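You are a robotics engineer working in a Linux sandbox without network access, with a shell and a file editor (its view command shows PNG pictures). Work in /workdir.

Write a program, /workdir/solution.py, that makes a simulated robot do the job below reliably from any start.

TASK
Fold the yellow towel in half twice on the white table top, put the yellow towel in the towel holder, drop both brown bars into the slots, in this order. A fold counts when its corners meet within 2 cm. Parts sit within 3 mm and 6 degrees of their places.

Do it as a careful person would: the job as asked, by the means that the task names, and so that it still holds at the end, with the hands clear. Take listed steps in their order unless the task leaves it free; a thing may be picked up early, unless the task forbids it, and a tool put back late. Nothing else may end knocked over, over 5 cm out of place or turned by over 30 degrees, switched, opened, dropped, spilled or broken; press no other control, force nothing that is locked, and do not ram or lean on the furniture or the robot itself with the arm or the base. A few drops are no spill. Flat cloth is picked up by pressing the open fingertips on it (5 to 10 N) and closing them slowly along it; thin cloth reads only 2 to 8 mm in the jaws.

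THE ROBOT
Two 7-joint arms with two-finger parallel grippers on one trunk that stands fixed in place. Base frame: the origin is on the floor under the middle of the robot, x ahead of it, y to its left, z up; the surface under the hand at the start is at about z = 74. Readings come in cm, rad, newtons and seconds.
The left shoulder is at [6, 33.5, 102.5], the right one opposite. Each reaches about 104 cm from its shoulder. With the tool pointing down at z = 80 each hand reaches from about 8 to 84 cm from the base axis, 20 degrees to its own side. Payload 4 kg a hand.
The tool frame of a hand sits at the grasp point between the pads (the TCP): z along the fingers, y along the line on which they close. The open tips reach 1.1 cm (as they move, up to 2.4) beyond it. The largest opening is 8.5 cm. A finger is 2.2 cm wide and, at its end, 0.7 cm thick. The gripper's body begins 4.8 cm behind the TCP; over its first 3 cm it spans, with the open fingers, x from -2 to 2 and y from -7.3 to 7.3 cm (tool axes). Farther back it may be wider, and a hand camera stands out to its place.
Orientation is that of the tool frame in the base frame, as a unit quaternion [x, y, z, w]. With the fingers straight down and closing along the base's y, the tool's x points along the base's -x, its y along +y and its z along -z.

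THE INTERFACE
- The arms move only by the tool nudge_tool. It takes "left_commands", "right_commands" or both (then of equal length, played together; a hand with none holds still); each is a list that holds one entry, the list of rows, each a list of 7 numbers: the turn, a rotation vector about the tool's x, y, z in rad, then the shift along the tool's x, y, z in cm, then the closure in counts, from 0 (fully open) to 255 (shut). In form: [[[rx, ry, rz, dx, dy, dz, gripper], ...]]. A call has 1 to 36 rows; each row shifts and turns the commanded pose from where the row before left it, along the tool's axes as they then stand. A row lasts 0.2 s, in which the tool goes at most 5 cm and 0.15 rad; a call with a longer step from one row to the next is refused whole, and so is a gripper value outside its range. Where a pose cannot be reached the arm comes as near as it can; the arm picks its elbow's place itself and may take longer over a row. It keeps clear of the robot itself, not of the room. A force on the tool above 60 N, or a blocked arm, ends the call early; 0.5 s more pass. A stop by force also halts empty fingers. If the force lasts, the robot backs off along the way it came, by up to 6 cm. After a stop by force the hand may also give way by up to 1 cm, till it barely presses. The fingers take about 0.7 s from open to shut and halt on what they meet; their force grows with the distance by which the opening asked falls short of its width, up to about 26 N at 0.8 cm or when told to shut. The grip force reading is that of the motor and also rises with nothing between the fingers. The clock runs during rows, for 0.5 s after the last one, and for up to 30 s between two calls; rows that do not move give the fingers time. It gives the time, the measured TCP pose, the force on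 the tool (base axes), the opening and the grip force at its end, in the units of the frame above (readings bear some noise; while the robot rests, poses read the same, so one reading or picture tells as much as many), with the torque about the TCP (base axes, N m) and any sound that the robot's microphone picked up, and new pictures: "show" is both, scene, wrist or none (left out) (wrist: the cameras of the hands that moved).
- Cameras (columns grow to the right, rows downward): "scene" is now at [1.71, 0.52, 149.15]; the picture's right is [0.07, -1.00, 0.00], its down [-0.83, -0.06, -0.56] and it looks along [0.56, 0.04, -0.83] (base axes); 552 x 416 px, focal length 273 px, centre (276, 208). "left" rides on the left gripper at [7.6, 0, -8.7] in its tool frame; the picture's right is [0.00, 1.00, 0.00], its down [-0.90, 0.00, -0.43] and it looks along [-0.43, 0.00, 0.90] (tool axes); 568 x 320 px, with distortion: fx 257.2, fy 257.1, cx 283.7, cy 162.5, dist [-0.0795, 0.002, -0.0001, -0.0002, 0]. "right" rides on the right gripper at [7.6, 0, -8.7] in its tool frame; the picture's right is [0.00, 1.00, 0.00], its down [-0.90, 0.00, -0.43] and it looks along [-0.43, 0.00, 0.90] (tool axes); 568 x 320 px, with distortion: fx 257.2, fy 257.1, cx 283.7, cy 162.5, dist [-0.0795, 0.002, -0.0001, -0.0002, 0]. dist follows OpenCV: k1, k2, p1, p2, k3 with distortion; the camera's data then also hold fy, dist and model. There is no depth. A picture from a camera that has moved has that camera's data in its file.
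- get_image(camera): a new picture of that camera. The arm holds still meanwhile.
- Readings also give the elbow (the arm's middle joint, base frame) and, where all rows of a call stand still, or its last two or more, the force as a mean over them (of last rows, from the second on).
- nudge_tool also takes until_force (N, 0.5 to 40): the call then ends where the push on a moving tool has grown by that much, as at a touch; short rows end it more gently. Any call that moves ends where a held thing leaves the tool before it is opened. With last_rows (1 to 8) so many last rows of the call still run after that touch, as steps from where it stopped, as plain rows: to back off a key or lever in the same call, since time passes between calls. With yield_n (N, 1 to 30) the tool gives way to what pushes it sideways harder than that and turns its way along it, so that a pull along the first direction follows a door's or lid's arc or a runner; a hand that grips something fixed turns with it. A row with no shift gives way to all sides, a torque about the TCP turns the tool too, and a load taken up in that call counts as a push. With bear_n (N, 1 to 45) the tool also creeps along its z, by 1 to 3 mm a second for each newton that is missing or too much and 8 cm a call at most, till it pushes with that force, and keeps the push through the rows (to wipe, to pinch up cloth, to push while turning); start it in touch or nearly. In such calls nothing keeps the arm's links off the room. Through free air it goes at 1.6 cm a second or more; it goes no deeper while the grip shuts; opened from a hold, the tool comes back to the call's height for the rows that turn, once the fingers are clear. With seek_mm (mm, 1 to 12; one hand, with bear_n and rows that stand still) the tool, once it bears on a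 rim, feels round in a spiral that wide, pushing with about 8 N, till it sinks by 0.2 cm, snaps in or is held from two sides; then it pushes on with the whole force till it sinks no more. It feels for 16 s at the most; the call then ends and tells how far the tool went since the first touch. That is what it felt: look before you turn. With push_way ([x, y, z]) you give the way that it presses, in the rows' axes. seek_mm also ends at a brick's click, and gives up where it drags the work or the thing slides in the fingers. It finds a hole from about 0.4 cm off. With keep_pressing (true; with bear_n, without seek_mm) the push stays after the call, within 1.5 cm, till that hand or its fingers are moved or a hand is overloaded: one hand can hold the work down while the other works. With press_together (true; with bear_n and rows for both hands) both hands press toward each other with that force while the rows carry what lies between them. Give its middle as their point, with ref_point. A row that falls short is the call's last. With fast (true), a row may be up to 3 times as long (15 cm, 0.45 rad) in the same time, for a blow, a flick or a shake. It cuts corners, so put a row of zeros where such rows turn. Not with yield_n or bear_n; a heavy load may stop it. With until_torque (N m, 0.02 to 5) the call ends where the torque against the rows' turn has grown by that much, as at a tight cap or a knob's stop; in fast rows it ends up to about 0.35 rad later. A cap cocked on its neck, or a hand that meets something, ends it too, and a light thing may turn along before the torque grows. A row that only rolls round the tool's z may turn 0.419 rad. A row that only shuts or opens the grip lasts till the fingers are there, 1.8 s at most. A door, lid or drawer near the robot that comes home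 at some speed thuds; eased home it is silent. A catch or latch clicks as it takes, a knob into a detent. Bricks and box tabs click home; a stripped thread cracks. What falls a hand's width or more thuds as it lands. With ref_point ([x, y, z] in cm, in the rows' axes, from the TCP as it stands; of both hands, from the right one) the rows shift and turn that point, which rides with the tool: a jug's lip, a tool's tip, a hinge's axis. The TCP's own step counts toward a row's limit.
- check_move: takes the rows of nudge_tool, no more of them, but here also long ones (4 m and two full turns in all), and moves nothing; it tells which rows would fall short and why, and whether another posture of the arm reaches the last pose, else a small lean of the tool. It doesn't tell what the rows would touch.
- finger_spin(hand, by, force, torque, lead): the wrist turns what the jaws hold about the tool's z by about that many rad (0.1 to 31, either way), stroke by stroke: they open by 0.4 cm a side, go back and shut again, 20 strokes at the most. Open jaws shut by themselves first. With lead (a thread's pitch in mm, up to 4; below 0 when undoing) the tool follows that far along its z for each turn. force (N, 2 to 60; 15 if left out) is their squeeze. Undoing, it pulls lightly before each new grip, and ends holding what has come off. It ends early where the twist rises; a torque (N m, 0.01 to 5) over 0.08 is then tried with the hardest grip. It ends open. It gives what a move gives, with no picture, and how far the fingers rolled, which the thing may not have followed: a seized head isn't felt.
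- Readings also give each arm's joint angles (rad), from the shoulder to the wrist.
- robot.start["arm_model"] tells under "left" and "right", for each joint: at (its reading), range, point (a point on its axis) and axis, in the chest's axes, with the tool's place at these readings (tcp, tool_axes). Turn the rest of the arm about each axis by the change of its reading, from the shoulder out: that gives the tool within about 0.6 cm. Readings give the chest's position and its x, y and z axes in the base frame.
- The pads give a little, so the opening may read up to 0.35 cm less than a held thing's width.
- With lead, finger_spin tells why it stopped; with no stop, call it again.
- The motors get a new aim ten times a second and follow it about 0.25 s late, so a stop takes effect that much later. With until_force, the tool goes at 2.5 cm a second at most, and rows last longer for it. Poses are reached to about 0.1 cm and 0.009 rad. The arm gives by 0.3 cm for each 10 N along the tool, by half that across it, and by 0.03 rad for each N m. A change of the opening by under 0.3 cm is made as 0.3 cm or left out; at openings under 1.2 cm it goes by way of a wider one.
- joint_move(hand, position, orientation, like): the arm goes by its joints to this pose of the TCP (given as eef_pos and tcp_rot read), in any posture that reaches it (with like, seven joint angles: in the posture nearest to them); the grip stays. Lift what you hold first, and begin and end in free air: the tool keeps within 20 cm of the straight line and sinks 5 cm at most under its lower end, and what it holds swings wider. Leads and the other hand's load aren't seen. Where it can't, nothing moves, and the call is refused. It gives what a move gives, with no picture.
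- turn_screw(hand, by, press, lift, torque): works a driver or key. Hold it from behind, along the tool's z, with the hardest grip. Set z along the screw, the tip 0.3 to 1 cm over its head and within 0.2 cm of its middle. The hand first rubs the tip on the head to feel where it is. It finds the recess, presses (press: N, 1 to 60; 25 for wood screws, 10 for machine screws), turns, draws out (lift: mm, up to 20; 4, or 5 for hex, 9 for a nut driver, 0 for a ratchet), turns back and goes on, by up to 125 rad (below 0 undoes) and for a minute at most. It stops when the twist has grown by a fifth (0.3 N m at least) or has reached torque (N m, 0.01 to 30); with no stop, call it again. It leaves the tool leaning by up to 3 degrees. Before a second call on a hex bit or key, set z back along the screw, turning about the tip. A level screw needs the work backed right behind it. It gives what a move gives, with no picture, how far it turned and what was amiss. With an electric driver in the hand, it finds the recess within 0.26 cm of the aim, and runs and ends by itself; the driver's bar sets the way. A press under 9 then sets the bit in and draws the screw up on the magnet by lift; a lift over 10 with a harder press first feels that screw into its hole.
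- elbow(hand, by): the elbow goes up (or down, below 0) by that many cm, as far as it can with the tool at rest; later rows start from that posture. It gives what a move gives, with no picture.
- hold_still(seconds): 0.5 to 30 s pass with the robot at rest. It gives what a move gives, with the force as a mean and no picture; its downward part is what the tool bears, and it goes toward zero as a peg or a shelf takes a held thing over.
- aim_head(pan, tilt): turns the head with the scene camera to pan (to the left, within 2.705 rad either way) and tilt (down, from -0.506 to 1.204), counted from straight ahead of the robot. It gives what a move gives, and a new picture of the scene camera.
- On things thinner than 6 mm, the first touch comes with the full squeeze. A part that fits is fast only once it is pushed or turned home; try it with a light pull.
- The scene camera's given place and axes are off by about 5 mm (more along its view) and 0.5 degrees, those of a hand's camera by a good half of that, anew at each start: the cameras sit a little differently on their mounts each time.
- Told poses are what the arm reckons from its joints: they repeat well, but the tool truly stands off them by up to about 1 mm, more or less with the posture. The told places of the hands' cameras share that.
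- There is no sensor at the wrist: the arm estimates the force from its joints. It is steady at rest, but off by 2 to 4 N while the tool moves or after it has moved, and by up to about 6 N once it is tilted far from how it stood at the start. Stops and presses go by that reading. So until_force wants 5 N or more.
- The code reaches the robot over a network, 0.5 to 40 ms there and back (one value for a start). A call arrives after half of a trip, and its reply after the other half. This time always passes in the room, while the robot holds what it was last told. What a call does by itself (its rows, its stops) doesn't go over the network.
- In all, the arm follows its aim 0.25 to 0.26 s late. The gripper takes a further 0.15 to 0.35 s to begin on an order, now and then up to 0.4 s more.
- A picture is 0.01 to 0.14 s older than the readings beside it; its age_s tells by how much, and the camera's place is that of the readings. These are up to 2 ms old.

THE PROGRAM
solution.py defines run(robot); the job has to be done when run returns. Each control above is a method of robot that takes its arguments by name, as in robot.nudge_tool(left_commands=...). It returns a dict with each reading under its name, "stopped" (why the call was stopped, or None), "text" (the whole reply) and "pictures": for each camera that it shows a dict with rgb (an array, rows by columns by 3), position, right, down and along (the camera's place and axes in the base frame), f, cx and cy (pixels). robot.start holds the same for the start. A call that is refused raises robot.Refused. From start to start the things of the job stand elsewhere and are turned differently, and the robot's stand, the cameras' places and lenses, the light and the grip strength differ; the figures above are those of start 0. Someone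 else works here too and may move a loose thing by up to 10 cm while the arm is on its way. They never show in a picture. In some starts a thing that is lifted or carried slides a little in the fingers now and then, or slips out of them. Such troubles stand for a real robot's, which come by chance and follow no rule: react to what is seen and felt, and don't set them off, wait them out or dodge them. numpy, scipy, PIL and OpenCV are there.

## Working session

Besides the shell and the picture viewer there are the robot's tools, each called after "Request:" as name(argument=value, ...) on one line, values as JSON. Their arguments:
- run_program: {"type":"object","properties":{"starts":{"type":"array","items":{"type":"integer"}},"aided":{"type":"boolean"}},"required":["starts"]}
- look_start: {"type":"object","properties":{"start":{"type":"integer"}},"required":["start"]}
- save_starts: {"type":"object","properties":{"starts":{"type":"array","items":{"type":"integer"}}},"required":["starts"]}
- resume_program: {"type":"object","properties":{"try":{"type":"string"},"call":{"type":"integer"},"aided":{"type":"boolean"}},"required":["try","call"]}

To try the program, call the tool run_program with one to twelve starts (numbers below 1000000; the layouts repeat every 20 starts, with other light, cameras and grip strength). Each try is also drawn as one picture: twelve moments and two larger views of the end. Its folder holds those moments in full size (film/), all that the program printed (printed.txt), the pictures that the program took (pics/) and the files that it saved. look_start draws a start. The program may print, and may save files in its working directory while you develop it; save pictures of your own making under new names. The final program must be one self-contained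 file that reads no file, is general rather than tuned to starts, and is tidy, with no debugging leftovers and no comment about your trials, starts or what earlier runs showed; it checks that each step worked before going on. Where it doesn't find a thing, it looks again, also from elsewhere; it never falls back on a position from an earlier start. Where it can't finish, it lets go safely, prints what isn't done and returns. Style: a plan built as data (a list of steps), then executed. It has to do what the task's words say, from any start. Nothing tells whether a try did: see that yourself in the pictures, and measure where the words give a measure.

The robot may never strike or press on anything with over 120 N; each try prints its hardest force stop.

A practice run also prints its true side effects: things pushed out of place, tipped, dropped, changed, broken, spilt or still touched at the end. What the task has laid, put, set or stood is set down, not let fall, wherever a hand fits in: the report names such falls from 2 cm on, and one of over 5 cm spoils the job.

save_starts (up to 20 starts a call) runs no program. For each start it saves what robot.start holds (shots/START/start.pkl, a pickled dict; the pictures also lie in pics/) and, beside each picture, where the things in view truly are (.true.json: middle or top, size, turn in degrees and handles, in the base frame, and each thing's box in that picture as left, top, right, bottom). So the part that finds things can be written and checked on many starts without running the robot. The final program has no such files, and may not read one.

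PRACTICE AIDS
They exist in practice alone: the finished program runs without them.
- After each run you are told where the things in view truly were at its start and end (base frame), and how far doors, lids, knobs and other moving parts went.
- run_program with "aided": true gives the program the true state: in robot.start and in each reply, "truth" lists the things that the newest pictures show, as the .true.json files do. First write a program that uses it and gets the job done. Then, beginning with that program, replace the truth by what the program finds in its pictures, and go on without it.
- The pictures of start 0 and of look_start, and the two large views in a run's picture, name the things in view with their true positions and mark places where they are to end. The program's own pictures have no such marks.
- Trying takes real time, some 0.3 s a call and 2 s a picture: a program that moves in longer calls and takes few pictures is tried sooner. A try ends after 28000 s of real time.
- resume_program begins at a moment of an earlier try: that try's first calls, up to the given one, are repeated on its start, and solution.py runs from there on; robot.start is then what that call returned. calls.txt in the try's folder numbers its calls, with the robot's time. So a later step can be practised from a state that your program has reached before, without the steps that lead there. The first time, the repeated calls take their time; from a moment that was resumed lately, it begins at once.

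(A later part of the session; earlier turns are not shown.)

```bash
cd /workdir && wc -l src/*.py && cat src/a_base.py src/d_rig.py
```

```text
   79 src/a_base.py
   78 src/b_view.py
  222 src/c_find.py
  146 src/d_rig.py
  503 src/e_job.py
   46 src/f_plan.py
    4 src/lays.py
   11 src/r1.py
    1 src/var.py
    7 src/x1.py
   28 src/x2.py
   12 src/x3.py
   25 src/x4b.py
    6 src/x5.py
   40 src/x6.py
   61 src/x7.py
   26 src/x8.py
   10 src/x9.py
   71 src/z_dbg.py
 1376 total
"""Folds the yellow towel twice, lays it in the towel holder and sets both bars into the holder's slots.

Lengths are in cm, angles in rad, places in the robot's base frame.
"""
from collections import namedtuple
from contextlib import suppress
from functools import cached_property, partial

import cv2
import numpy as np
from scipy.ndimage import gaussian_filter, gaussian_filter1d, maximum_filter1d
from scipy.optimize import least_squares
from scipy.spatial.transform import Rotation

X, Y, Z = np.eye(3)
QUARTER = np.pi / 2
HANDS = ("left", "right")

TABLE = 74.0
TOWEL_WIDTH, TOWEL_LENGTH = 30.0, 42.0
HOLDER_SIZE = (30.6, 23.6)
HOLDER_FLOOR, HOLDER_RIM, SLOT_BOTTOM, SLOT_TOP = TABLE + 0.8, TABLE + 3.0, TABLE + 4.0, TABLE + 6.0
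SLOT_OFFSET = 6.0
BAR_LENGTH, BAR_WIDTH, BAR_HEIGHT = 24.2, 1.8, 2.0

Place = namedtuple("Place", "middle angle slope", defaults=[0.0])
Pose = namedtuple("Pose", "point axes gap")


class Trouble(Exception):
    """Something did not come out as planned."""


def require(condition, complaint):
    if not condition:
        raise Trouble(complaint)


# ---------------------------------------------------------------- geometry

def unit(v):
    return v / np.linalg.norm(v)


def turn(vector):
    return cv2.Rodrigues(np.asarray(vector, float))[0]


def turn_between(axes, goal):
    return Rotation.from_matrix(axes.T @ goal).as_rotvec()


def way(angle):
    return np.array([np.cos(angle), np.sin(angle), 0.0])


def heading(v):
    return np.arctan2(v[1], v[0])


def at(point, z):
    return np.array([point[0], point[1], z], float)


def apart(a, b):
    return np.hypot(a[0] - b[0], a[1] - b[1])


def steps(count):
    return np.linspace(0, 1, count + 1)[1:]


def eased(count):
    return (1 - np.cos(np.pi * steps(count))) / 2


def blend(a, b, share):
    return a + (b - a) * share


# ---------------------------------------------------------------- moving the arms

DOWN = np.diag([-1.0, 1.0, -1.0])
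SHOULDER = {"left": np.array([6.0, 33.5, 102.5]), "right": np.array([6.0, -33.5, 102.5])}
# The left elbow leans in, away from the wall, except where it must make room for the right arm.
SWIVEL = {"left": np.radians(-22), "right": np.radians(-30)}
SWIVEL_OUT = np.radians(22)
WRIST_TO_TIP, WRIST_REACH = 33.35, 71.0
OPEN = 8.5


def tip_depth(gap):
    """How far the fingertips reach beyond the TCP at this opening."""
    return 2.4 - 5.715 * (1 - np.sqrt(1 - (gap / 11.43 - 0.1045) ** 2))


def tip_pose(hand, tip, yaw, gap, tilt=np.zeros(3), level=False):
    """Fingers down with their tips at a point, leaning as far as the reach needs.

    With `level` the hand leans only about the jaws' line, so that both fingertips stay at one height.
    """
    upright = turn(tilt) @ turn(Z * yaw) @ DOWN
    about = unit(np.cross(upright[:, 2], tip - SHOULDER[hand]))
    if level:
        about = upright[:, 1] * np.sign(upright[:, 1] @ about)
    for lean in np.radians(np.arange(0, 60, 0.25)):
        axes = turn(about * lean) @ upright
        if np.linalg.norm(tip - WRIST_TO_TIP * axes[:, 2] - SHOULDER[hand]) <= WRIST_REACH:
            break
    return Pose(tip - axes[:, 2] * tip_depth(gap), axes, gap)


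class Arm:
    """The kinematics of one arm, used to choose its posture."""

    def __init__(self, model, chest):
        self.zero, self.limits = np.array(model["at"]), np.array(model["range"])
        self.pivots, self.tcp = np.array(model["point"]) + chest, np.array(model["tcp"]) + chest
        self.joint_axes, self.tool_axes = np.array(model["axis"]), np.array(model["tool_axes"]).T

    def forward(self, joints):
        """The TCP, the tool's axes and the elbow's swivel about the line from shoulder to wrist."""
        axes, shift, pivots = np.eye(3), np.zeros(3), []
        for axis, pivot, angle in zip(self.joint_axes, self.pivots, joints - self.zero):
            pivots.append(axes @ pivot + shift)
            joint = turn(unit(axis) * angle)
            shift, axes = axes @ (pivot - joint @ pivot) + shift, axes @ joint
        line, elbow = unit(pivots[5] - pivots[1]), pivots[3] - pivots[1]
        left = unit(np.cross(Z, line))
        return axes @ self.tcp + shift, axes @ self.tool_axes, np.arctan2(elbow @ left, elbow @ np.cross(line, left))

    def joints_for(self, pose, swivel, guess):
        def misfit(joints):
            point, axes, now = self.forward(joints)
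            return np.r_[point - pose.point, 30 * turn_between(axes, pose.axes), 10 * (now - swivel)]

        low, high = self.limits.T
        return least_squares(misfit, np.clip(guess, low + 0.05, high - 0.05), bounds=(low + 0.01, high - 0.01)).x


class Rig:
    """The robot's controls, in terms of poses in the base frame."""

    def __init__(self, robot):
        self.robot, self.state = robot, robot.start
        self.arms = {h: Arm(robot.start["arm_model"][h], np.array(robot.start["chest position"])) for h in HANDS}
        self.mounts = {camera: np.zeros(6) for camera in (*HANDS, "scene")}

    def gap(self, hand):
        return self.state[hand + "_finger_gap"]

    def pose(self, hand, gap):
        """Where the hand is now, with this opening."""
        axes = Rotation.from_quat(self.state[hand + "_tcp_rot"]).as_matrix()
        return Pose(np.array(self.state[hand + "_eef_pos"], float), axes, gap)

    def tip(self, hand):
        point, axes, gap = self.pose(hand, self.gap(hand))
        return point + axes[:, 2] * tip_depth(min(gap, OPEN))

    def follow(self, path, stride=3.0, **options):
        """Goes through waypoints, each a dict of hand to Pose, in one row or more to each.

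        Returns True if a move by feel ended early.
        """
        now = {hand: self.pose(hand, None) for hand in path[0]}
        rows = []
        for goal in path:
            legs = {h: (goal[h].point - now[h].point, turn_between(now[h].axes, goal[h].axes)) for h in now}
            count = max(1, *(int(np.ceil(max(np.linalg.norm(s) / stride, np.linalg.norm(t) / 0.12))) for s, t in legs.values()))
            rows += [{h: Pose(now[h].point + s * share, now[h].axes @ turn(t * share), goal[h].gap)
                      for h, (s, t) in legs.items()} for share in steps(count)]
            now = goal
        for first in range(0, len(rows), 36):
            part = rows[first:first + 36]
            self.state = self.robot.nudge_tool(**{h + "_commands": [self.commands(h, part)] for h in now}, **options)
            stopped = self.state["stopped"]
            if stopped and options.keys() & {"until_force", "seek_mm"}:
                return True
            require(not stopped, stopped)
            require(options or all(np.linalg.norm(self.pose(h, None).point - part[-1][h].point) < 1.5 for h in now),
                    "a hand fell short of its pose")
        return False

    def commands(self, hand, rows):
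        commands, before = [], self.pose(hand, None)
        for pose in (row[hand] for row in rows):
            closure = np.clip(255 * (1 - pose.gap / OPEN), 0, 255)
            command = np.r_[turn_between(before.axes, pose.axes), (pose.point - before.point) @ before.axes, closure]
            commands.append(np.round(command, 5).tolist())
            before = pose
        return commands

    def move(self, goal, stride=4.0, **options):
        return self.follow([goal], stride, **options)

    def fingers(self, hands, gaps, **options):
        self.follow([{hand: self.pose(hand, gap) for hand in hands} for gap in gaps], **options)

    def shift(self, hands, offset, gap, stride=1.5, **options):
        poses = {hand: self.pose(hand, gap) for hand in hands}
        return self.move({hand: p._replace(point=p.point + offset) for hand, p in poses.items()}, stride, **options)

    def seat(self, hand, tip, yaw, gap=OPEN, swivel=None):
        """Goes through free air to a pose, in the posture with the elbow up and the wrist wound to `yaw`."""
        pose = tip_pose(hand, tip, yaw, gap)
        bearing, side = heading(tip - SHOULDER[hand]), np.sign(SHOULDER[hand][1])
        guess = [-side * bearing, 0.8, 0, 1.2, 0, 1.1, np.pi - side * (yaw - bearing)]
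        self.state = self.robot.joint_move(
            hand=hand, position=pose.point.tolist(), orientation=Rotation.from_matrix(pose.axes).as_quat().tolist(),
            like=self.arms[hand].joints_for(pose, swivel or SWIVEL[hand], guess).tolist())
        require(not self.state["stopped"], self.state["stopped"])
        if abs(self.gap(hand) - gap) > 1:
            self.fingers([hand], [gap])

    def raise_elbow(self, hand):
        try:
            self.state = self.robot.elbow(hand=hand, by=15)
        except self.robot.Refused:
            pass

    def look(self, camera):
        self.state = self.robot.hold_still(seconds=0.5)
        return View(self.robot.get_image(camera=camera)["pictures"][camera], self.mounts[camera])
```

```bash
cd /workdir && cat src/e_job.py src/f_plan.py
```

```text
# ---------------------------------------------------------------- what is known of the table

CALIBRATION_LOOKS = [(-7, -6, 19, 30), (0, -6, 15, 90), (7, -3, 19, 180), (8, -28, 21, 180)]


class Job:
    """The robot and the latest knowledge of where things are."""

    def __init__(self, robot):
        self.rig = Rig(robot)
        self.holder = None      # its Place
        self.bench = None       # a free spot on the table that both hands reach
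        self.towel = None       # its middle
        self.filled = set()     # the sides, 1 (far) or -1 (near), whose slots hold a bar
        self.astray = []        # Places of bars that lie on the holder outside the slots

    def near_holder(self, dx, dy, z):
        return at(self.holder.middle + turn(Z * self.holder.angle) @ [dx, dy, 0], z)

    def park_right(self):
        self.rig.seat("right", np.array([36.0, -58.0, 100.0]), -QUARTER)

    def park_left(self):
        self.rig.seat("left", np.array([38.0, 24.0, 112.0]), QUARTER)

    def scene_views(self):
        """The scene camera's picture, then more of them with the arms out of the way and the head turned."""
        yield self.rig.look("scene")
        self.park_right()
        self.park_left()
        for pan in (0.45, -0.45, 0.0):
            self.rig.robot.aim_head(pan=pan, tilt=1.0)
            yield self.rig.look("scene")

    def let_go(self):
        """Lowers what the hands hold, opens them and lifts them clear."""
        rig = self.rig
        holding = [hand for hand in HANDS if 0.12 < rig.gap(hand) < BAR_WIDTH + 0.6]
        if holding:
            rig.shift(holding, Z * (TABLE + 0.6 - min(rig.tip(hand)[2] for hand in holding)), 0, 1.0, until_force=7)
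            rig.fingers(holding, [2.6, 4.0])
        for hand in HANDS:
            if rig.tip(hand)[2] < TABLE + 17:
                rig.fingers([hand], [4.0])
                rig.shift([hand], Z * (TABLE + 18 - rig.tip(hand)[2]), 4.0)


def look_at_holder(job):
    """Measures the holder's place from above, searching for it if need be; returns the view."""
    def guesses():
        if job.holder:
            yield job.holder
        yield from filter(None, (spot_holder(view, (50, 25), 25) for view in job.scene_views()))

    for job.holder in guesses():
        for height in (18, 24):
            job.rig.seat("left", job.near_holder(0, -7, TABLE + height), job.holder.angle + QUARTER)
            view = job.rig.look("left")
            if place := measure_holder(view, job.holder):
                job.holder = place
                return view
    raise Trouble("the holder was not found")


def surveyed(job):
    return job.bench is not None


def survey(job):
    """Finds the holder and calibrates the left hand's camera on it."""
    rig = job.rig
    job.park_right()
    look_at_holder(job)
    views = []
    for dx, dy, height, yaw in CALIBRATION_LOOKS:
        rig.move({"left": tip_pose("left", job.near_holder(dx, dy, TABLE + height), np.radians(yaw), OPEN)})
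        views.append(rig.look("left"))
    place, mount = fit_holder(views, job.holder, calibrate=True)
    require(place and (abs(mount) < 5 * MOUNT_PLAY).all(), "the looks at the holder do not agree")
    job.holder, rig.mounts["left"] = place, mount
    job.bench = at(place.middle + [np.clip(50 - place.middle[0], -1.5, 7), -30.5, 0], TABLE)


# ---------------------------------------------------------------- the towel

class Grip(namedtuple("Grip", "spans yaws hold")):
    """Both hands on one line across the towel, at `spans` from its middle, jaws square to the line.

    `hold` is the opening that holds the layers without crushing them together.
    """

    def tips(self, line):
        return {hand: line.middle + span * way(line.angle) for hand, span in zip(HANDS, self.spans)}

    def poses(self, line, z, gap=None, tilts=(0, 0), toward=X, level=False):
        gap = gap or self.hold
        return {hand: tip_pose(hand, at(tip, z), line.angle + yaw, gap, np.cross(Z, toward) * np.radians(tilt), level)
                for (hand, tip), yaw, tilt in zip(self.tips(line).items(), self.yaws, tilts)}


# How a hanging towel is laid: its size along the way, how far it hangs from the fingertips, the runs before and
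# after it unrolls, and the hands' tilts at the beginning and at the end.
Lay = namedtuple("Lay", "length hang lead drag tilts_first tilts_last release", defaults=[3.8])

FIRST_GRIP = Grip((13.1, -13.1), (np.pi, -np.pi), 0.0)
SECOND_GRIP = Grip((8.6, -8.6), (np.pi, 0.0), 0.0)
CARRY_GRIP = Grip((8.6, -8.6), (np.pi, 0.0), 0.0)
FIRST_LAY = Lay(TOWEL_LENGTH / 2, 19.1, 4.5, 3.5, (0, 0), (10, 10))
SECOND_LAY = Lay(TOWEL_WIDTH / 2, 13.1, 4.5, 4.5, (0, 0), (10, 25))
HOLDER_LAY = Lay(TOWEL_WIDTH / 2, 11.25, 3.5, 1.0, (15, 38), (0, 20))
TOWEL_SIZES = [(TOWEL_WIDTH, TOWEL_LENGTH), (TOWEL_LENGTH / 2, TOWEL_WIDTH), (TOWEL_LENGTH / 2, TOWEL_WIDTH / 2)]
CLOTH_PRESS = 7
FIRST_GAP, FIRST_SHIFT = 4.2, -0.1
SECOND_GAP, SECOND_SHIFT, HEM_INSET = 4.3, 0.0, 2.15
SPINE_INSET, SPINE_REACH = 4.3, 5.2


def measure_towel(job, folds):
    """The corners of the towel's outline, seen from above; searches for it if need be."""
    def guesses():
        for _ in range(0 if job.towel is None else 3):
            yield job.towel
        for view in job.scene_views():
            if (found := spot_towel(view)) is not None:
                yield found
                yield job.towel

    rig = job.rig
    for guess in guesses():
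        rig.seat("right", at(guess - [9, 28, 0], TABLE + 21), 0.0 if folds else -np.pi)
        rig.seat("left", at(guess + [TOWEL_SIZES[folds][0] / 2 - 5, 3, 0], TABLE + 21), np.pi, swivel=SWIVEL_OUT)
        view = rig.look("left")
        corners = towel_corners(view, guess, TABLE + 0.2 * (1 + folds))
        found = spot_towel(view) if corners is None else corners.mean(0)
        job.towel = guess if found is None else found
        if corners is not None and apart(guess, job.towel) < 4:
            return corners
    raise Trouble("the towel's outline was not seen")


def has_size(corners, folds, tolerance):
    return (abs(side_lengths(corners) - np.tile(TOWEL_SIZES[folds], 2)) < tolerance).all()


def folded(job, folds):
    return has_size(measure_towel(job, folds), folds, 2.0)


def hover(job, poses, corners):
    job.rig.move(poses)
    require(cloth_areas(job.rig.look("left"), corners, 2.0)[1] < 12, "the towel has been moved")


def require_cloth(rig):
    require(all(rig.gap(hand) > 0.1 for hand in HANDS), "a hand does not hold the towel")


def finish_pinch(rig, grip):
    """Eases the press, so that the table's friction does not keep the fingers from shutting."""
    eased_off = {hand: (pose := rig.pose(hand, grip.hold))._replace(point=pose.point + Z * 0.1) for hand in HANDS}
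    rig.follow([eased_off] * 5)
    require_cloth(rig)


def pinch(job, grip, line, corners, gap):
    """Presses the open fingertips on the cloth to either side of a line and shuts them along it."""
    rig = job.rig
    hover(job, grip.poses(line, TABLE + 10, gap, level=True), corners)
    rig.move(grip.poses(line, TABLE + 1, gap, level=True), 2.0)
    rig.fingers(HANDS, [gap] * 8, bear_n=CLOTH_PRESS)
    rig.fingers(HANDS, [*blend(gap, 1.2, steps(5)), grip.hold], bear_n=CLOTH_PRESS)
    finish_pinch(rig, grip)


def pinch_spine(job, grip, line, corners, reach):
    """Pinches the folded edge: one fingertip rests on the cloth at `line`, the other sweeps the edge up to it."""
    rig = job.rig
    inward = way(line.angle + QUARTER)
    upright = grip.poses(line, TABLE, level=True)

    def poses(z, gap):
        result = {}
        for hand, tip in grip.tips(line).items():
            axes = turn(np.cross(inward, Z) * np.arcsin(0.25 / (gap + 0.7))) @ upright[hand].axes
            jaws = axes[:, 1] * np.sign(axes[:, 1] @ inward)
            result[hand] = Pose(at(tip, z) - jaws * gap / 2 - axes[:, 2] * tip_depth(gap), axes, gap)
        return result

    hover(job, poses(TABLE + 10, reach), corners)
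    rig.move(poses(TABLE + 1.3, reach), 2.0)
    rig.fingers(HANDS, [reach] * 8, bear_n=CLOTH_PRESS)
    offsets = {hand: rig.pose(hand, None).point - pose.point for hand, pose in poses(TABLE, reach).items()}
    gaps = list(np.linspace(reach, 1.3, 12))
    # The fingers lag a row behind their orders, so each row's pose is that for the opening before.
    rig.follow([{hand: Pose(p.point + offsets[hand], p.axes, order) for hand, p in poses(TABLE, gap).items()}
                for gap, order in zip(gaps + [1.0] * 3, gaps[1:] + [grip.hold] * 4)], bear_n=CLOTH_PRESS)
    finish_pinch(rig, grip)


def lift(rig, grip, line, height):
    """Lifts the pinched towel till it hangs free; returns the line that the fingertips are on."""
    rig.follow([grip.poses(line, TABLE + 0.2 + height * share) for share in steps(10)])
    require_cloth(rig)
    return Place(at(line.middle, TABLE + 0.2 + height), line.angle)


def lay_path(lay, goal, toward):
    """Fingertip places that land the hanging towel's hem, unroll the rest from there and pull it straight."""
    high, low = 3.2, 0.9
    runs = np.cumsum([0, lay.lead, 1.05 * (lay.hang - 0.8 - high), lay.drag, high - low])
    heights = [lay.hang + 2.2, lay.hang - 0.8, high, high, low]
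    start = goal + toward * (lay.hang - lay.length / 2 - runs[-1])
    return [(start + toward * run + Z * np.interp(run, runs, heights), run / runs[-1])
            for run in np.unique(np.r_[np.linspace(0, runs[-1], int(runs[-1] / 0.9)), runs].round(2))]


def swing(rig, grip, line, goal, tilts_from, tilts_to, toward):
    """Carries the hanging towel, at its height, to another line."""
    z = line.middle[2]
    rig.follow([grip.poses(Place(blend(line.middle, goal.middle, s), blend(line.angle, goal.angle, s)), z,
                           tilts=blend(np.array(tilts_from), np.array(tilts_to), s), toward=toward) for s in eased(18)])
    require_cloth(rig)
    return Place(at(goal.middle, z), goal.angle)


def lay_down(rig, grip, line, lay, goal, toward):
    """Carries the hanging towel on and lays it flat, with its middle at the goal and its fold foremost."""
    path = lay_path(lay, goal, toward)
    line = swing(rig, grip, line, Place(path[0][0], heading(toward) + QUARTER), lay.tilts_first, lay.tilts_first, toward)
    first, last = np.array(lay.tilts_first), np.array(lay.tilts_last)
    lead_in = [(blend(line.middle, path[0][0], share), 0) for share in steps(4)]
    rig.follow([grip.poses(Place(point, line.angle), point[2], tilts=blend(first, last, share ** 2), toward=toward)
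                for point, share in lead_in + path])
    rig.fingers(HANDS, [1.9, lay.release])
    rig.shift(HANDS, Z * 10, lay.release)


def fold(job, grip, line, lay, goal, toward):
    """Lifts the towel by its pinched middle, so that the halves hang together, and lays them down."""
    job.towel = goal
    lay_down(job.rig, grip, lift(job.rig, grip, line, lay.hang + 4.7), lay, goal, toward)


def fold_once(job):
    far_left, near_left, near_right, far_right = corners = measure_towel(job, 0)
    require(has_size(corners, 0, 9), "the towel does not lie spread out")
    angle = heading(far_left - near_left + far_right - near_right)
    line = Place(job.towel + way(angle + QUARTER) * FIRST_SHIFT, angle)
    pinch(job, FIRST_GRIP, line, corners, FIRST_GAP)
    fold(job, FIRST_GRIP, line, FIRST_LAY, job.bench, X)


def fold_twice(job):
    _, near_left, near_right, _ = corners = measure_towel(job, 1)
    require(has_size(corners, 1, 5), "the towel does not lie folded once")
    angle = heading(near_left - near_right) - QUARTER
    line = Place((near_left + near_right) / 2 + way(angle) * (HEM_INSET - SECOND_GRIP.spans[1])
                 + way(angle + QUARTER) * SECOND_SHIFT, angle)
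    pinch(job, SECOND_GRIP, line, corners, SECOND_GAP)
    fold(job, SECOND_GRIP, line, SECOND_LAY, job.bench + Y * 2.0, -Y)


def stowed(job):
    if apart(job.towel, job.holder.middle) > HOLDER_SIZE[1] / 2:
        return False
    job.park_right()
    view = look_at_holder(job)
    rim = np.array([job.near_holder(x * HOLDER_SIZE[0] / 2, y * HOLDER_SIZE[1] / 2, HOLDER_RIM)
                    for x, y in ((1, 1), (-1, 1), (-1, -1), (1, -1))])
    within, beyond = cloth_areas(view, rim, 0.0)
    return within > np.prod(TOWEL_SIZES[2]) / 3 and beyond < 5


def stow_towel(job):
    rig, grip, lay = job.rig, CARRY_GRIP, HOLDER_LAY
    _, _, near_right, far_right = corners = measure_towel(job, 2)
    require(has_size(corners, 2, 5) and apart(job.towel, job.holder.middle) > 19, "the towel does not lie folded on the table")
    angle = heading(far_right - near_right)
    line = Place(near_right + way(angle) * (HEM_INSET - grip.spans[1]) + way(angle + QUARTER) * SPINE_INSET, angle)
    pinch_spine(job, grip, line, corners, SPINE_REACH)
    line = lift(rig, grip, Place(line.middle - way(angle + QUARTER) * 0.5, angle), 18.8)
    halfway = Place(blend(line.middle, job.holder.middle, 0.6), job.holder.angle)
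    line = swing(rig, grip, line, halfway, (0, 0), lay.tilts_first, -Y)
    rig.raise_elbow("left")
    for _ in range(3):
        line = swing(rig, grip, line, job.holder, lay.tilts_first, lay.tilts_first, -Y)
        was, job.holder = job.holder, measure_holder(rig.look("left"), job.holder) or job.holder
        if apart(was.middle, job.holder.middle) < 2:
            break
    job.towel = job.holder.middle
    lay_down(rig, grip, line, lay, job.near_holder(0, 0.3, HOLDER_FLOOR), way(job.holder.angle - QUARTER))


# ---------------------------------------------------------------- the bars

BAR_OPENING = 4.2
BAR_GRIP_HEIGHT = 0.4       # of the fingertips over the bar's underside
TABLE_CLEARANCE = 3.2       # of a carried bar's underside
SLOT_CLEARANCE = SLOT_TOP - SLOT_BOTTOM + 1.6
SIDES = (1, -1)
LEFT_REACH = 62             # from the shoulder, with the hand upright
HANDOVER_YAW = {"left": np.pi, "right": 0.0}
HANDOVER_BACK = 3.5


def bar_pose(hand, bar, rise, gap, back=0.0, aside=0.0):
    """The hand across a bar, `rise` over the height of the grip and `back` from its middle toward the camera."""
    tip = bar.middle + turn(Z * bar.angle) @ [-back, aside, BAR_GRIP_HEIGHT + rise]
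    return {hand: tip_pose(hand, tip, bar.angle, gap, level=True)}


def slot_place(job, side):
    return Place(job.near_holder(side * SLOT_OFFSET, 0, SLOT_BOTTOM), job.holder.angle + QUARTER)


def bar_ends(bar):
    along = way(bar.angle) * np.cos(bar.slope) + Z * np.sin(bar.slope)
    return bar.middle + np.outer([1, -1], along) * BAR_LENGTH / 2


def in_slot(job, bar, side):
    slot = slot_place(job, side)
    errors = (bar_ends(bar) - slot.middle) @ turn(Z * slot.angle)
    return (abs(errors[:, 1:]) < [0.6, 1.1]).all() and abs(errors[:, 0].mean()) < 1.2


def locate_bar(job, hand, bar):
    """Measures the bar that lies about here; returns its place and whether it lies on its side."""
    rig = job.rig
    lowest = np.radians(15 if hand == "left" else -172)
    bar = bar._replace(angle=lowest + (bar.angle - lowest) % np.pi)
    rig.seat(hand, at(bar.middle - way(bar.angle) * 6.5, TABLE + 19), bar.angle)
    for _ in range(4):
        views = []
        for aside in (np.copysign(5, (SHOULDER[hand] - bar.middle) @ way(bar.angle + QUARTER)), 0):
            rig.move(bar_pose(hand, bar, 11, OPEN, back=6.5, aside=aside))
            views.append(rig.look(hand))
        was, (bar, rolled) = bar, measure_bar(views[1], views[0], bar.middle)
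        require(abs(bar.middle[2] - TABLE - 4) < 6, "what was seen is no bar")
        if np.linalg.norm(was.middle - bar.middle) < 1.5 and way(was.angle) @ way(bar.angle) > 0.995:
            return (Place(at(bar.middle, TABLE), bar.angle) if lies_flat(bar) else bar), rolled
    raise Trouble("the bar does not lie still")


def bars_seated(job, count):
    """Looks which slots hold a bar, and notes any bar that lies on the holder outside them."""
    guesses = spot_bars(look_at_holder(job), at(job.holder.middle, SLOT_BOTTOM), 12)
    bars = [locate_bar(job, "left", guess)[0] for guess in guesses]
    job.filled = {side for side in SIDES for bar in bars if in_slot(job, bar, side)}
    job.astray = [bar for bar in bars if not any(in_slot(job, bar, side) for side in SIDES)]
    return len(job.filled) >= count


def nearer_hand(bar):
    return "left" if apart(bar.middle, SHOULDER["left"]) < LEFT_REACH or bar.middle[1] > 0 else "right"


def find_loose_bar(job):
    """The hand for the next bar, the bar's place, and whether it lies on its side."""
    def guesses():
        while job.astray:
            yield job.astray.pop()
        for view in job.scene_views():
            seated = [view.on_plane(view.pixels(slot_place(job, side).middle), TABLE) for side in job.filled]
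            for bar in sorted(spot_bars(view, job.bench - Y * 15, 42), key=lambda bar: -bar.middle[1]):
                if all(apart(bar.middle, other) > 5 for other in seated):
                    yield bar

    for guess in guesses():
        hand = nearer_hand(guess)
        if hand == "left":
            job.park_right()
        try:
            bar, rolled = locate_bar(job, hand, guess)
        except (Trouble, job.rig.robot.Refused):
            continue
        if not any(in_slot(job, bar, side) for side in SIDES):
            return hand, bar, rolled
    raise Trouble("no loose bar was found")


def require_bar(rig, hand):
    require(abs(rig.gap(hand) - BAR_WIDTH) < 0.5, "the bar is not in the fingers")


def settle(rig, goal):
    """Goes to a pose and takes out what error is left."""
    rig.move(goal, 2.0)
    rig.move(goal)


def close_on_bar(rig, hand):
    rig.fingers([hand], [3.0, 2.2, 0, 0])
    require_bar(rig, hand)


def take_bar(job, hand, bar, height, back=0.0):
    """Grips a bar and lifts its underside to a height; returns how far back of its middle it is held."""
    rig = job.rig
    settle(rig, bar_pose(hand, bar, 3, BAR_OPENING, back))
    rig.move(bar_pose(hand, bar, 0, BAR_OPENING, back), 0.5, until_force=10)
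    require(rig.tip(hand)[2] < bar.middle[2] + BAR_HEIGHT - 0.7, "the fingers met something")
    close_on_bar(rig, hand)
    held = (bar.middle - rig.tip(hand)) @ way(bar.angle)
    rig.shift([hand], Z * (height - bar.middle[2]), 0)
    require_bar(rig, hand)
    return held


def set_bar_down(job, hand, goal, back):
    rig = job.rig
    rig.move(bar_pose(hand, goal, TABLE_CLEARANCE, 0, back), 2.0)
    require_bar(rig, hand)
    rig.move(bar_pose(hand, goal, 0.05, 0, back), 0.4, until_force=7)
    rig.fingers([hand], [2.6, BAR_OPENING])
    rig.shift([hand], Z * 14, BAR_OPENING, 2.5)
    job.park_right()
    return goal


def lies_flat(bar):
    return (bar_ends(bar)[:, 2] < TABLE + 1.1).all()


def bring_to_bench(job, hand, bar):
    """Sets a bar down where the left hand reaches it; returns that place."""
    goal = Place(job.bench, np.copysign(QUARTER, SHOULDER[hand][1]))
    droop = abs(np.sin(bar.slope)) * BAR_LENGTH / 2
    height = TABLE + TABLE_CLEARANCE if lies_flat(bar) else max(bar.middle[2], SLOT_TOP) + droop + 1.5
    held = take_bar(job, hand, bar, height)
    job.rig.move(bar_pose(hand, goal, height - TABLE, 0, held), 2.0)
    return set_bar_down(job, hand, goal, held)


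def roll_upright(job, giver, bar):
    """Passes a bar that lies on its side to the other hand, the two at a right angle, and sets it on the bench."""
    rig, taker = job.rig, "left" if giver == "right" else "right"
    places = {hand: Place(job.bench, yaw) for hand, yaw in HANDOVER_YAW.items()}
    axis = job.bench + Z * (TABLE_CLEARANCE + BAR_HEIGHT / 2)

    def leaning(hand, away, gap):
        point, axes, _ = bar_pose(hand, places[hand], TABLE_CLEARANCE + away, gap, HANDOVER_BACK)[hand]
        roll = turn(-X * np.copysign(QUARTER / 2, SHOULDER[hand][1]))
        return {hand: Pose(axis + roll @ (point - axis), roll @ axes, gap)}

    take_bar(job, giver, bar, TABLE + TABLE_CLEARANCE, HANDOVER_BACK)
    rig.move(bar_pose(giver, places[giver], TABLE_CLEARANCE, 0, HANDOVER_BACK), 2.0)
    rig.move(leaning(giver, 0, 0), 2.0)
    rig.seat(taker, at(job.bench + Y * np.copysign(28, SHOULDER[taker][1]), TABLE + 24), HANDOVER_YAW[taker])
    require_bar(rig, giver)
    rig.move(leaning(taker, 9, BAR_OPENING))
    rig.move(leaning(taker, 0, BAR_OPENING), 1.0, until_force=10)
    close_on_bar(rig, taker)
    rig.fingers([giver], [2.6, BAR_OPENING])
    rig.move(leaning(giver, 24, BAR_OPENING), 2.5)
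    return set_bar_down(job, taker, places[taker], HANDOVER_BACK)


def line_up(job, side, held):
    """Holds the bar over its slots, following the holder if that has been moved."""
    rig = job.rig
    for _ in range(5):
        settle(rig, bar_pose("left", slot_place(job, side), SLOT_CLEARANCE, 0, back=held))
        require_bar(rig, "left")
        place, _ = fit_holder([rig.look("left")], job.holder)
        if place is None:
            rig.move(bar_pose("left", slot_place(job, 0), 13, 0, back=7), 2.0)
            place = measure_holder(rig.look("left"), job.holder)
            require(place, "the holder is not where it was seen")
        was, job.holder = job.holder, place
        if apart(was.middle, place.middle) < 0.5:
            return
    raise Trouble("the holder does not stand still")


def slot_bar(job):
    rig, side = job.rig, max(set(SIDES) - job.filled)
    hand, bar, rolled = find_loose_bar(job)
    for _ in range(3):
        if hand == "left" and lies_flat(bar) and not rolled:
            break
        guess = (roll_upright if rolled and lies_flat(bar) else bring_to_bench)(job, hand, bar)
        hand, (bar, rolled) = "left", locate_bar(job, "left", guess)
    require(lies_flat(bar) and not rolled, "the bar does not lie upright on the table")
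    held = take_bar(job, "left", bar, SLOT_BOTTOM + SLOT_CLEARANCE)
    line_up(job, side, held)
    settle(rig, bar_pose("left", slot_place(job, side), SLOT_CLEARANCE - 0.8, 0, back=held))
    rig.move(bar_pose("left", slot_place(job, side), 0, 0, back=held), 0.25, until_force=5)
    require_bar(rig, "left")
    if rig.tip("left")[2] > SLOT_BOTTOM + BAR_GRIP_HEIGHT + 0.7:
        rig.fingers(["left"], [0] * 3, bear_n=8, seek_mm=4)
    rig.fingers(["left"], [2.6, BAR_OPENING])
    rig.shift(["left"], Z * 10, BAR_OPENING)


def hands_clear(job):
    return all(job.rig.tip(hand)[2] > TABLE + 24 for hand in HANDS)


def clear_hands(job):
    job.park_right()
    job.park_left()


# ---------------------------------------------------------------- the plan

# A step's action is repeated till its check passes, `tries` times at the most.
Step = namedtuple("Step", "name action check tries")

PLAN = [
    Step("find the holder", survey, surveyed, 4),
    Step("fold the towel in half", fold_once, partial(folded, folds=1), 3),
    Step("fold the towel in half again", fold_twice, partial(folded, folds=2), 3),
    Step("put the towel in the holder", stow_towel, stowed, 3),
    Step("set one bar into its slots", slot_bar, partial(bars_seated, count=1), 15),
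    Step("set the other bar into its slots", slot_bar, partial(bars_seated, count=2), 15),
    Step("take the hands away", clear_hands, hands_clear, 2),
]


def guarded(job, name, action):
    """Runs an action; if it gets into trouble, says so and frees the hands."""
    troubles = (Trouble, job.rig.robot.Refused)
    try:
        return action(job)
    except troubles as trouble:
        print(f"{name}: {trouble}")
    with suppress(*troubles):
        job.let_go()
    return None


def attempt(job, step):
    for _ in range(step.tries):
        guarded(job, step.name, step.action)
        if guarded(job, step.name, step.check):
            return True
    return False


def run(robot):
    job = Job(robot)
    for index, step in enumerate(PLAN):
        if not attempt(job, step):
            guarded(job, "take the hands away", clear_hands)
            print("Not done:", "; ".join(later.name for later in PLAN[index:-1]))
            return
    print("Done.")
```

```bash
cd /workdir && cat src/b_view.py src/c_find.py
```

```text
# ---------------------------------------------------------------- pictures

MOUNT_PLAY = np.array([0.005] * 3 + [0.3] * 3)


class View:
    """A picture and its camera. `mount` corrects the camera's pose: a turn and a shift in its own axes."""

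    def __init__(self, picture, mount=np.zeros(6)):
        self.picture, self.mount = picture, mount
        axes = np.column_stack([picture[k] for k in ("right", "down", "along")])
        self.axes = axes @ turn(mount[:3])
        self.eye = np.array(picture["position"]) + axes @ mount[3:]
        self.focal = np.array([picture["f"], picture.get("fy", picture["f"])])
        self.centre = np.array([picture["cx"], picture["cy"]])
        self.dist = np.array(picture.get("dist", np.zeros(5)), float)

    def remounted(self, mount):
        view = View(self.picture, mount)
        view.balanced = self.balanced
        return view

    def bend(self, flat):
        r2 = np.minimum((flat ** 2).sum(-1, keepdims=True), 3.0)
        return 1 + self.dist[0] * r2 + self.dist[1] * r2 ** 2

    def pixels(self, points):
        local = (points - self.eye) @ self.axes
        flat = local[..., :2] / np.maximum(local[..., 2:], 1e-3)
        return flat * self.bend(flat) * self.focal + self.centre

    def on_plane(self, pixels, z):
        flat = bent = (pixels - self.centre) / self.focal
        for _ in range(12):
            flat = bent / self.bend(flat)
        rays = flat @ self.axes[:, :2].T + self.axes[:, 2]
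        return self.eye + rays * ((z - self.eye[2]) / rays[..., 2])[..., None]

    @cached_property
    def balanced(self):
        """The picture in units of the table's white, with NaN on the black fingers."""
        rgb = np.asarray(self.picture["rgb"], np.float32) + 4
        soft = cv2.blur(rgb, (7, 7))
        red, yellow, light = hues(soft)
        grey = (abs(red) < 0.15) & (abs(red + yellow) < 0.22) & (soft.max(-1) < 250)
        grey &= light > np.percentile(light, 75) - 0.6
        white = np.median(soft[grey], 0) if grey.sum() > 200 else np.full(3, np.percentile(soft, 90))
        red, _, light = hues(soft / white)
        black = cv2.morphologyEx(np.uint8((light < -1.2) & (red < 0.1)), cv2.MORPH_OPEN, disc(3))
        return np.where(cv2.dilate(black, disc(9))[..., None], np.nan, rgb / white).astype(np.float32)

    def colours(self, points):
        uv = self.pixels(points).astype(np.float32)
        return cv2.remap(self.balanced, uv[..., 0], uv[..., 1], cv2.INTER_LINEAR, borderValue=(np.nan,) * 3)


def hues(rgb):
    """Redness, yellowness and lightness; the first two hardly change in a shadow."""
    r, g, b = np.moveaxis(np.log(rgb), -1, 0)
    return r - g, g - b, g


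def disc(radius):
    return cv2.getStructuringElement(cv2.MORPH_ELLIPSE, (2 * int(radius) + 1,) * 2)


def grid(middle, half, step):
    ticks = np.arange(-half, half, step)
    return middle + ticks[:, None, None] * X + ticks[None, :, None] * Y


def cloth_mask(rgb, step):
    """The towel's yellow checks, with the pale stripes between them filled in."""
    red, yellow, _ = hues(rgb)
    checks = cv2.morphologyEx(np.uint8((yellow > 0.55) & (yellow > 2 * red)), cv2.MORPH_OPEN, disc(0.25 / step))
    return cv2.morphologyEx(checks, cv2.MORPH_CLOSE, np.ones((int(2.4 / step) | 1,) * 2, np.uint8))


# ---------------------------------------------------------------- finding the towel

def cloth_patch(view, near, radius):
    """The points of the largest patch of yellow cloth, or None."""
    step = 0.3
    points = grid(near, radius, step)
    count, labels, stats, _ = cv2.connectedComponentsWithStats(cloth_mask(view.colours(points), step))
    if count < 2 or stats[1:, cv2.CC_STAT_AREA].max() * step ** 2 < 100:
        return None
    return points[labels == 1 + stats[1:, cv2.CC_STAT_AREA].argmax()]


def spot_towel(view):
    """The towel's rough middle, or None."""
    patch = cloth_patch(view, at((60, 0), TABLE), 60)
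    return None if patch is None else patch.mean(0)


def hem_points(view, patch, normal):
    """Where the cloth gives way to the table along one side of a patch."""
    step, along = 0.04, np.cross(Z, normal)
    stations = np.arange((patch @ along).min() + 1, (patch @ along).max() - 1, 0.15)
    across = (patch @ normal).max() + np.arange(-5, 2.4, step)
    points = at((0, 0), patch[0, 2]) + stations[:, None, None] * along + across[:, None] * normal
    _, yellow, light = hues(gaussian_filter(view.colours(points), (1.5, 3, 0), truncate=2))
    drop = -np.gradient(yellow, step, axis=1)
    peaks = (drop > 0.17) & (drop == maximum_filter1d(np.nan_to_num(drop), 13)) & (yellow > 0.08)
    peaks[:, -15:] = False
    rows, outermost = np.arange(len(stations)), len(across) - 16 - peaks[:, -16::-1].argmax(1)
    beyond = rows, outermost + 14
    on_table = (yellow[beyond] < 0.2) & (light[beyond] > np.nanmedian(light) - 0.45)
    return points[rows, outermost][peaks.any(1) & on_table]


def towel_corners(view, near, z):
    """The corners of the towel's outline (far left, near left, near right, far right), or None."""
    patch = cloth_patch(view, at(near, z), 38)
    if patch is None:
        return None
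    angle = (np.radians(cv2.minAreaRect(np.float32(patch[:, :2]))[2]) + np.pi / 4) % QUARTER - np.pi / 4
    lines = []
    for side in range(4):
        hem = hem_points(view, patch, way(angle + side * QUARTER))
        if len(hem) < 25:
            return None
        dx, dy, x, y = cv2.fitLine(np.float32(hem[:, :2]), cv2.DIST_L1, 0, 0.001, 0.001).ravel()
        lines.append([dy, -dx, dx * y - dy * x])
    corners = np.cross(lines, np.roll(lines, -1, 0))
    return np.array([at(c[:2] / c[2], TABLE) for c in corners])


def side_lengths(corners):
    """Lengths of the left, near, right and far sides."""
    return np.linalg.norm(corners - np.roll(corners, -1, 0), axis=1)


def cloth_areas(view, corners, margin):
    """The areas of yellow cloth that show within and beyond an outline, widened by a margin."""
    step = 0.3
    points = grid(corners.mean(0), 34, step)
    inward = np.cross(Z, np.roll(corners, -1, 0) - corners) / side_lengths(corners)[:, None]
    within = ((points[..., None, :] - corners) * inward).sum(-1).min(-1) > -margin
    cloth = cloth_mask(view.colours(points), step)
    return cloth[within].sum() * step ** 2, cloth[~within].sum() * step ** 2


# ---------------------------------------------------------------- finding the holder

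Wall = namedtuple("Wall", "normal distance spans")

WALLS = ([Wall(s * X, HOLDER_SIZE[0] / 2, [(-11.3, 11.3)]) for s in (1, -1)]
         + [Wall(s * Y, HOLDER_SIZE[1] / 2, [(-14.8, -9.5), (-2.0, 2.0), (9.5, 14.8)]) for s in (1, -1)])


def best_box(mask, points, size, margin, angles):
    """The score and the place of the box that best covers a mask and has a clear margin round it."""
    step = points[1, 0, 0] - points[0, 0, 0]
    reach = int((np.hypot(*size) / 2 + margin) / step) + 1
    u, v = np.mgrid[-reach:reach + 1, -reach:reach + 1] * step
    best = (-np.inf, None)
    for angle in angles:
        c, s, _ = way(angle)
        out = np.maximum(abs(u * c + v * s) - size[0] / 2, abs(v * c - u * s) - size[1] / 2)
        inside, ring = out <= 0, (out > 0) & (out <= margin)
        score = cv2.filter2D(mask, -1, inside / inside.sum() - ring / ring.sum(), borderType=cv2.BORDER_CONSTANT)
        if score.max() > best[0]:
            best = (score.max(), Place(at(points[np.unravel_index(score.argmax(), score.shape)], TABLE), angle))
    return best


def spot_holder(view, near, radius):
    """The holder's rough place, or None."""
    step = 0.5
    points = grid(at(near, HOLDER_RIM - 1), radius + 20, step)
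    rgb = view.colours(points)
    red, yellow, _ = hues(rgb)
    wood = (yellow > 0.16) & (red > 0.04) & (red < yellow)
    mask = np.float32(np.select([np.isnan(red), cloth_mask(rgb, step) > 0], [0.4, 0.5], wood))
    score, place = best_box(mask, points, HOLDER_SIZE, 2.0, np.radians(np.arange(-45, 46, 3)))
    return place if score > 0.3 else None


def wall_marks(view, place, reach):
    """Where wood gives way to table near the holder's outline: rows of (column, row, z, wall).

    Each stretch of the outline that is in view gives a mark, be it on a true edge or not.
    """
    across = np.arange(-reach - 0.3, reach + 0.3, 0.02)
    marks = []
    for index, wall in enumerate(WALLS):
        normal = turn(Z * place.angle) @ wall.normal
        foot = place.middle + normal * wall.distance
        level = foot if (view.eye - foot) @ normal > 0 else at(foot, HOLDER_RIM)
        along = np.concatenate([np.linspace(a, b, int((b - a) / 0.3)) for a, b in wall.spans])
        edge = level + np.outer(along, np.cross(Z, normal))
        rgb = view.colours(edge[:, None] + across[:, None] * normal)
        warmth = rgb[..., 0] - rgb[..., 2]
        drop = np.nan_to_num(-gaussian_filter1d(warmth, 5, axis=1, order=1)[:, 15:-15])
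        clear = np.isfinite(warmth).all(1) & (hues(rgb)[1] < 0.6).all(1)
        pixels = view.pixels(edge + np.outer(across[15 + drop.argmax(1)], normal))[clear]
        marks.append(np.column_stack([pixels, np.tile([level[2], index], (len(pixels), 1))]))
    return np.vstack(marks)


def fit_holder(views, guess, calibrate=False):
    """Slides and turns the holder till its outline lies on the edges in the views of one camera.

    With `calibrate` the camera's mount is fitted too. Returns the place (None if it does not fit) and the mount.
    """
    normals = np.array([wall.normal for wall in WALLS])
    distances = np.array([wall.distance for wall in WALLS])

    def unpack(p):
        return Place(at(p, TABLE), p[2]), (p[3:] if calibrate else views[0].mount)

    def gaps(p):
        place, mount = unpack(p)
        points = np.vstack([v.remounted(mount).on_plane(m[:, :2], m[:, 2]) for v, m in zip(views, marks)])
        return ((points - place.middle) @ turn(Z * place.angle) * normals[walls]).sum(1) - distances[walls]

    prior = fitted = np.r_[guess.middle[:2], guess.angle, np.zeros(6 if calibrate else 0)]
    play = np.r_[3, 3, 0.3, MOUNT_PLAY][:len(prior)]
    for reach in (1.4, 0.6, 0.6):
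        place, mount = unpack(fitted)
        marks = [wall_marks(v.remounted(mount), place, reach) for v in views]
        walls = np.concatenate([m[:, 3] for m in marks]).astype(int)
        for loss, scale in (("soft_l1", reach / 4), ("cauchy", reach / 8)):
            fitted = least_squares(lambda p: np.r_[gaps(p), 0.05 * (p - prior) / play], fitted,
                                   x_scale=play, loss=loss, f_scale=scale).x
    place, mount = unpack(fitted)
    agree = abs(gaps(fitted)) < (0.15 if mount.any() else 0.8)
    sound = all(agree[pair].sum() >= max(20, 0.7 * pair.sum()) for pair in (walls < 2, walls >= 2))
    return (place if sound else None), mount


def measure_holder(view, was):
    """The holder's exact place at or near where it was, or None."""
    place = fit_holder([view], was)[0] if view.mount.any() else None
    if place is None and (guess := spot_holder(view, was.middle, 14)):
        place, _ = fit_holder([view], guess)
    return place


# ---------------------------------------------------------------- finding the bars

SILHOUETTE_HEIGHT = 0.78 * BAR_HEIGHT       # the lit top shows better than the shaded sides


def bar_mask(rgb):
    red, yellow, light = hues(rgb)
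    return (red > 0.1) & (red < 0.35) & (red > 0.9 * yellow) & (light < -0.55)


def spot_bars(view, near, radius):
    """The rough places of the bars that lie about at the height of `near`, the clearest first."""
    step = 0.4
    points = grid(near + Z * BAR_HEIGHT / 2, radius + 14, step)
    rgb = view.colours(points)
    red, yellow, _ = hues(rgb)
    floor = cv2.morphologyEx(np.uint8((red > 0.25) & (red > 1.5 * yellow)), cv2.MORPH_OPEN, disc(3 / step))
    mask = np.float32(np.select([np.isnan(red), floor > 0], [0.3, 0.0], bar_mask(rgb)))
    places = []
    for _ in range(2):
        score, place = best_box(mask, points, (BAR_LENGTH - 0.7, BAR_WIDTH + 0.6), 1.6, np.radians(np.arange(-90, 90, 3)))
        if score < 0.4:
            break
        places.append(Place(at(place.middle, near[2]), place.angle))
        local = abs((points - place.middle) @ turn(Z * place.angle))
        mask[(local[..., 0] < BAR_LENGTH / 2 + 4) & (local[..., 1] < 2)] = 0
    return places


def bar_shadow(view, near):
    """The silhouette of the bar nearest to a point, cast on a level plane: its two ends, the one nearer to the
    camera first, and its width at that end."""
    step = 0.06
    guess = min(spot_bars(view, near, 12), key=lambda g: apart(g.middle, near), default=None)
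    require(guess, "the bar is not where it was seen")
    middle, along = guess.middle + Z * BAR_HEIGHT / 2, way(guess.angle)
    points = grid(middle, 18, step)
    points = points[cv2.morphologyEx(np.uint8(bar_mask(view.colours(points))), cv2.MORPH_OPEN, disc(0.2 / step)) > 0]
    for band in (2.2, 1.7, 1.7):
        own = points[abs((points - middle) @ np.cross(Z, along)) < band]
        require(len(own) * step ** 2 > 10, "the bar is hidden")
        middle, along = own.mean(0), np.linalg.eigh(np.cov(own.T))[1][:, -1]
    along *= np.sign((view.eye - middle) @ along)
    runs = (own - middle) @ along
    first, last = np.percentile(runs, [99.9, 0.1])
    return middle + np.outer([first, last], along), (abs(runs - first + 0.65) < 0.3).sum() * step ** 2 / 0.6


def measure_bar(above, beside, near):
    """A bar's place in space, from a view along it and one from its side, and whether it lies on its side."""
    (ends, tenon_width), (line, _) = bar_shadow(above, near), bar_shadow(beside, near)
    normal = np.cross(*(line - beside.eye))
    rays = ends - above.eye
    scales = (beside.eye - above.eye) @ normal / (rays @ normal)
    near_end, far_end = above.eye + rays * scales[:, None]
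    along = unit(far_end - near_end)
    middle = near_end + along * BAR_LENGTH / 2 - Z * SILHOUETTE_HEIGHT
    return Place(middle, heading(along), np.arcsin(along[2])), tenon_width * scales[0] > 1.4
```

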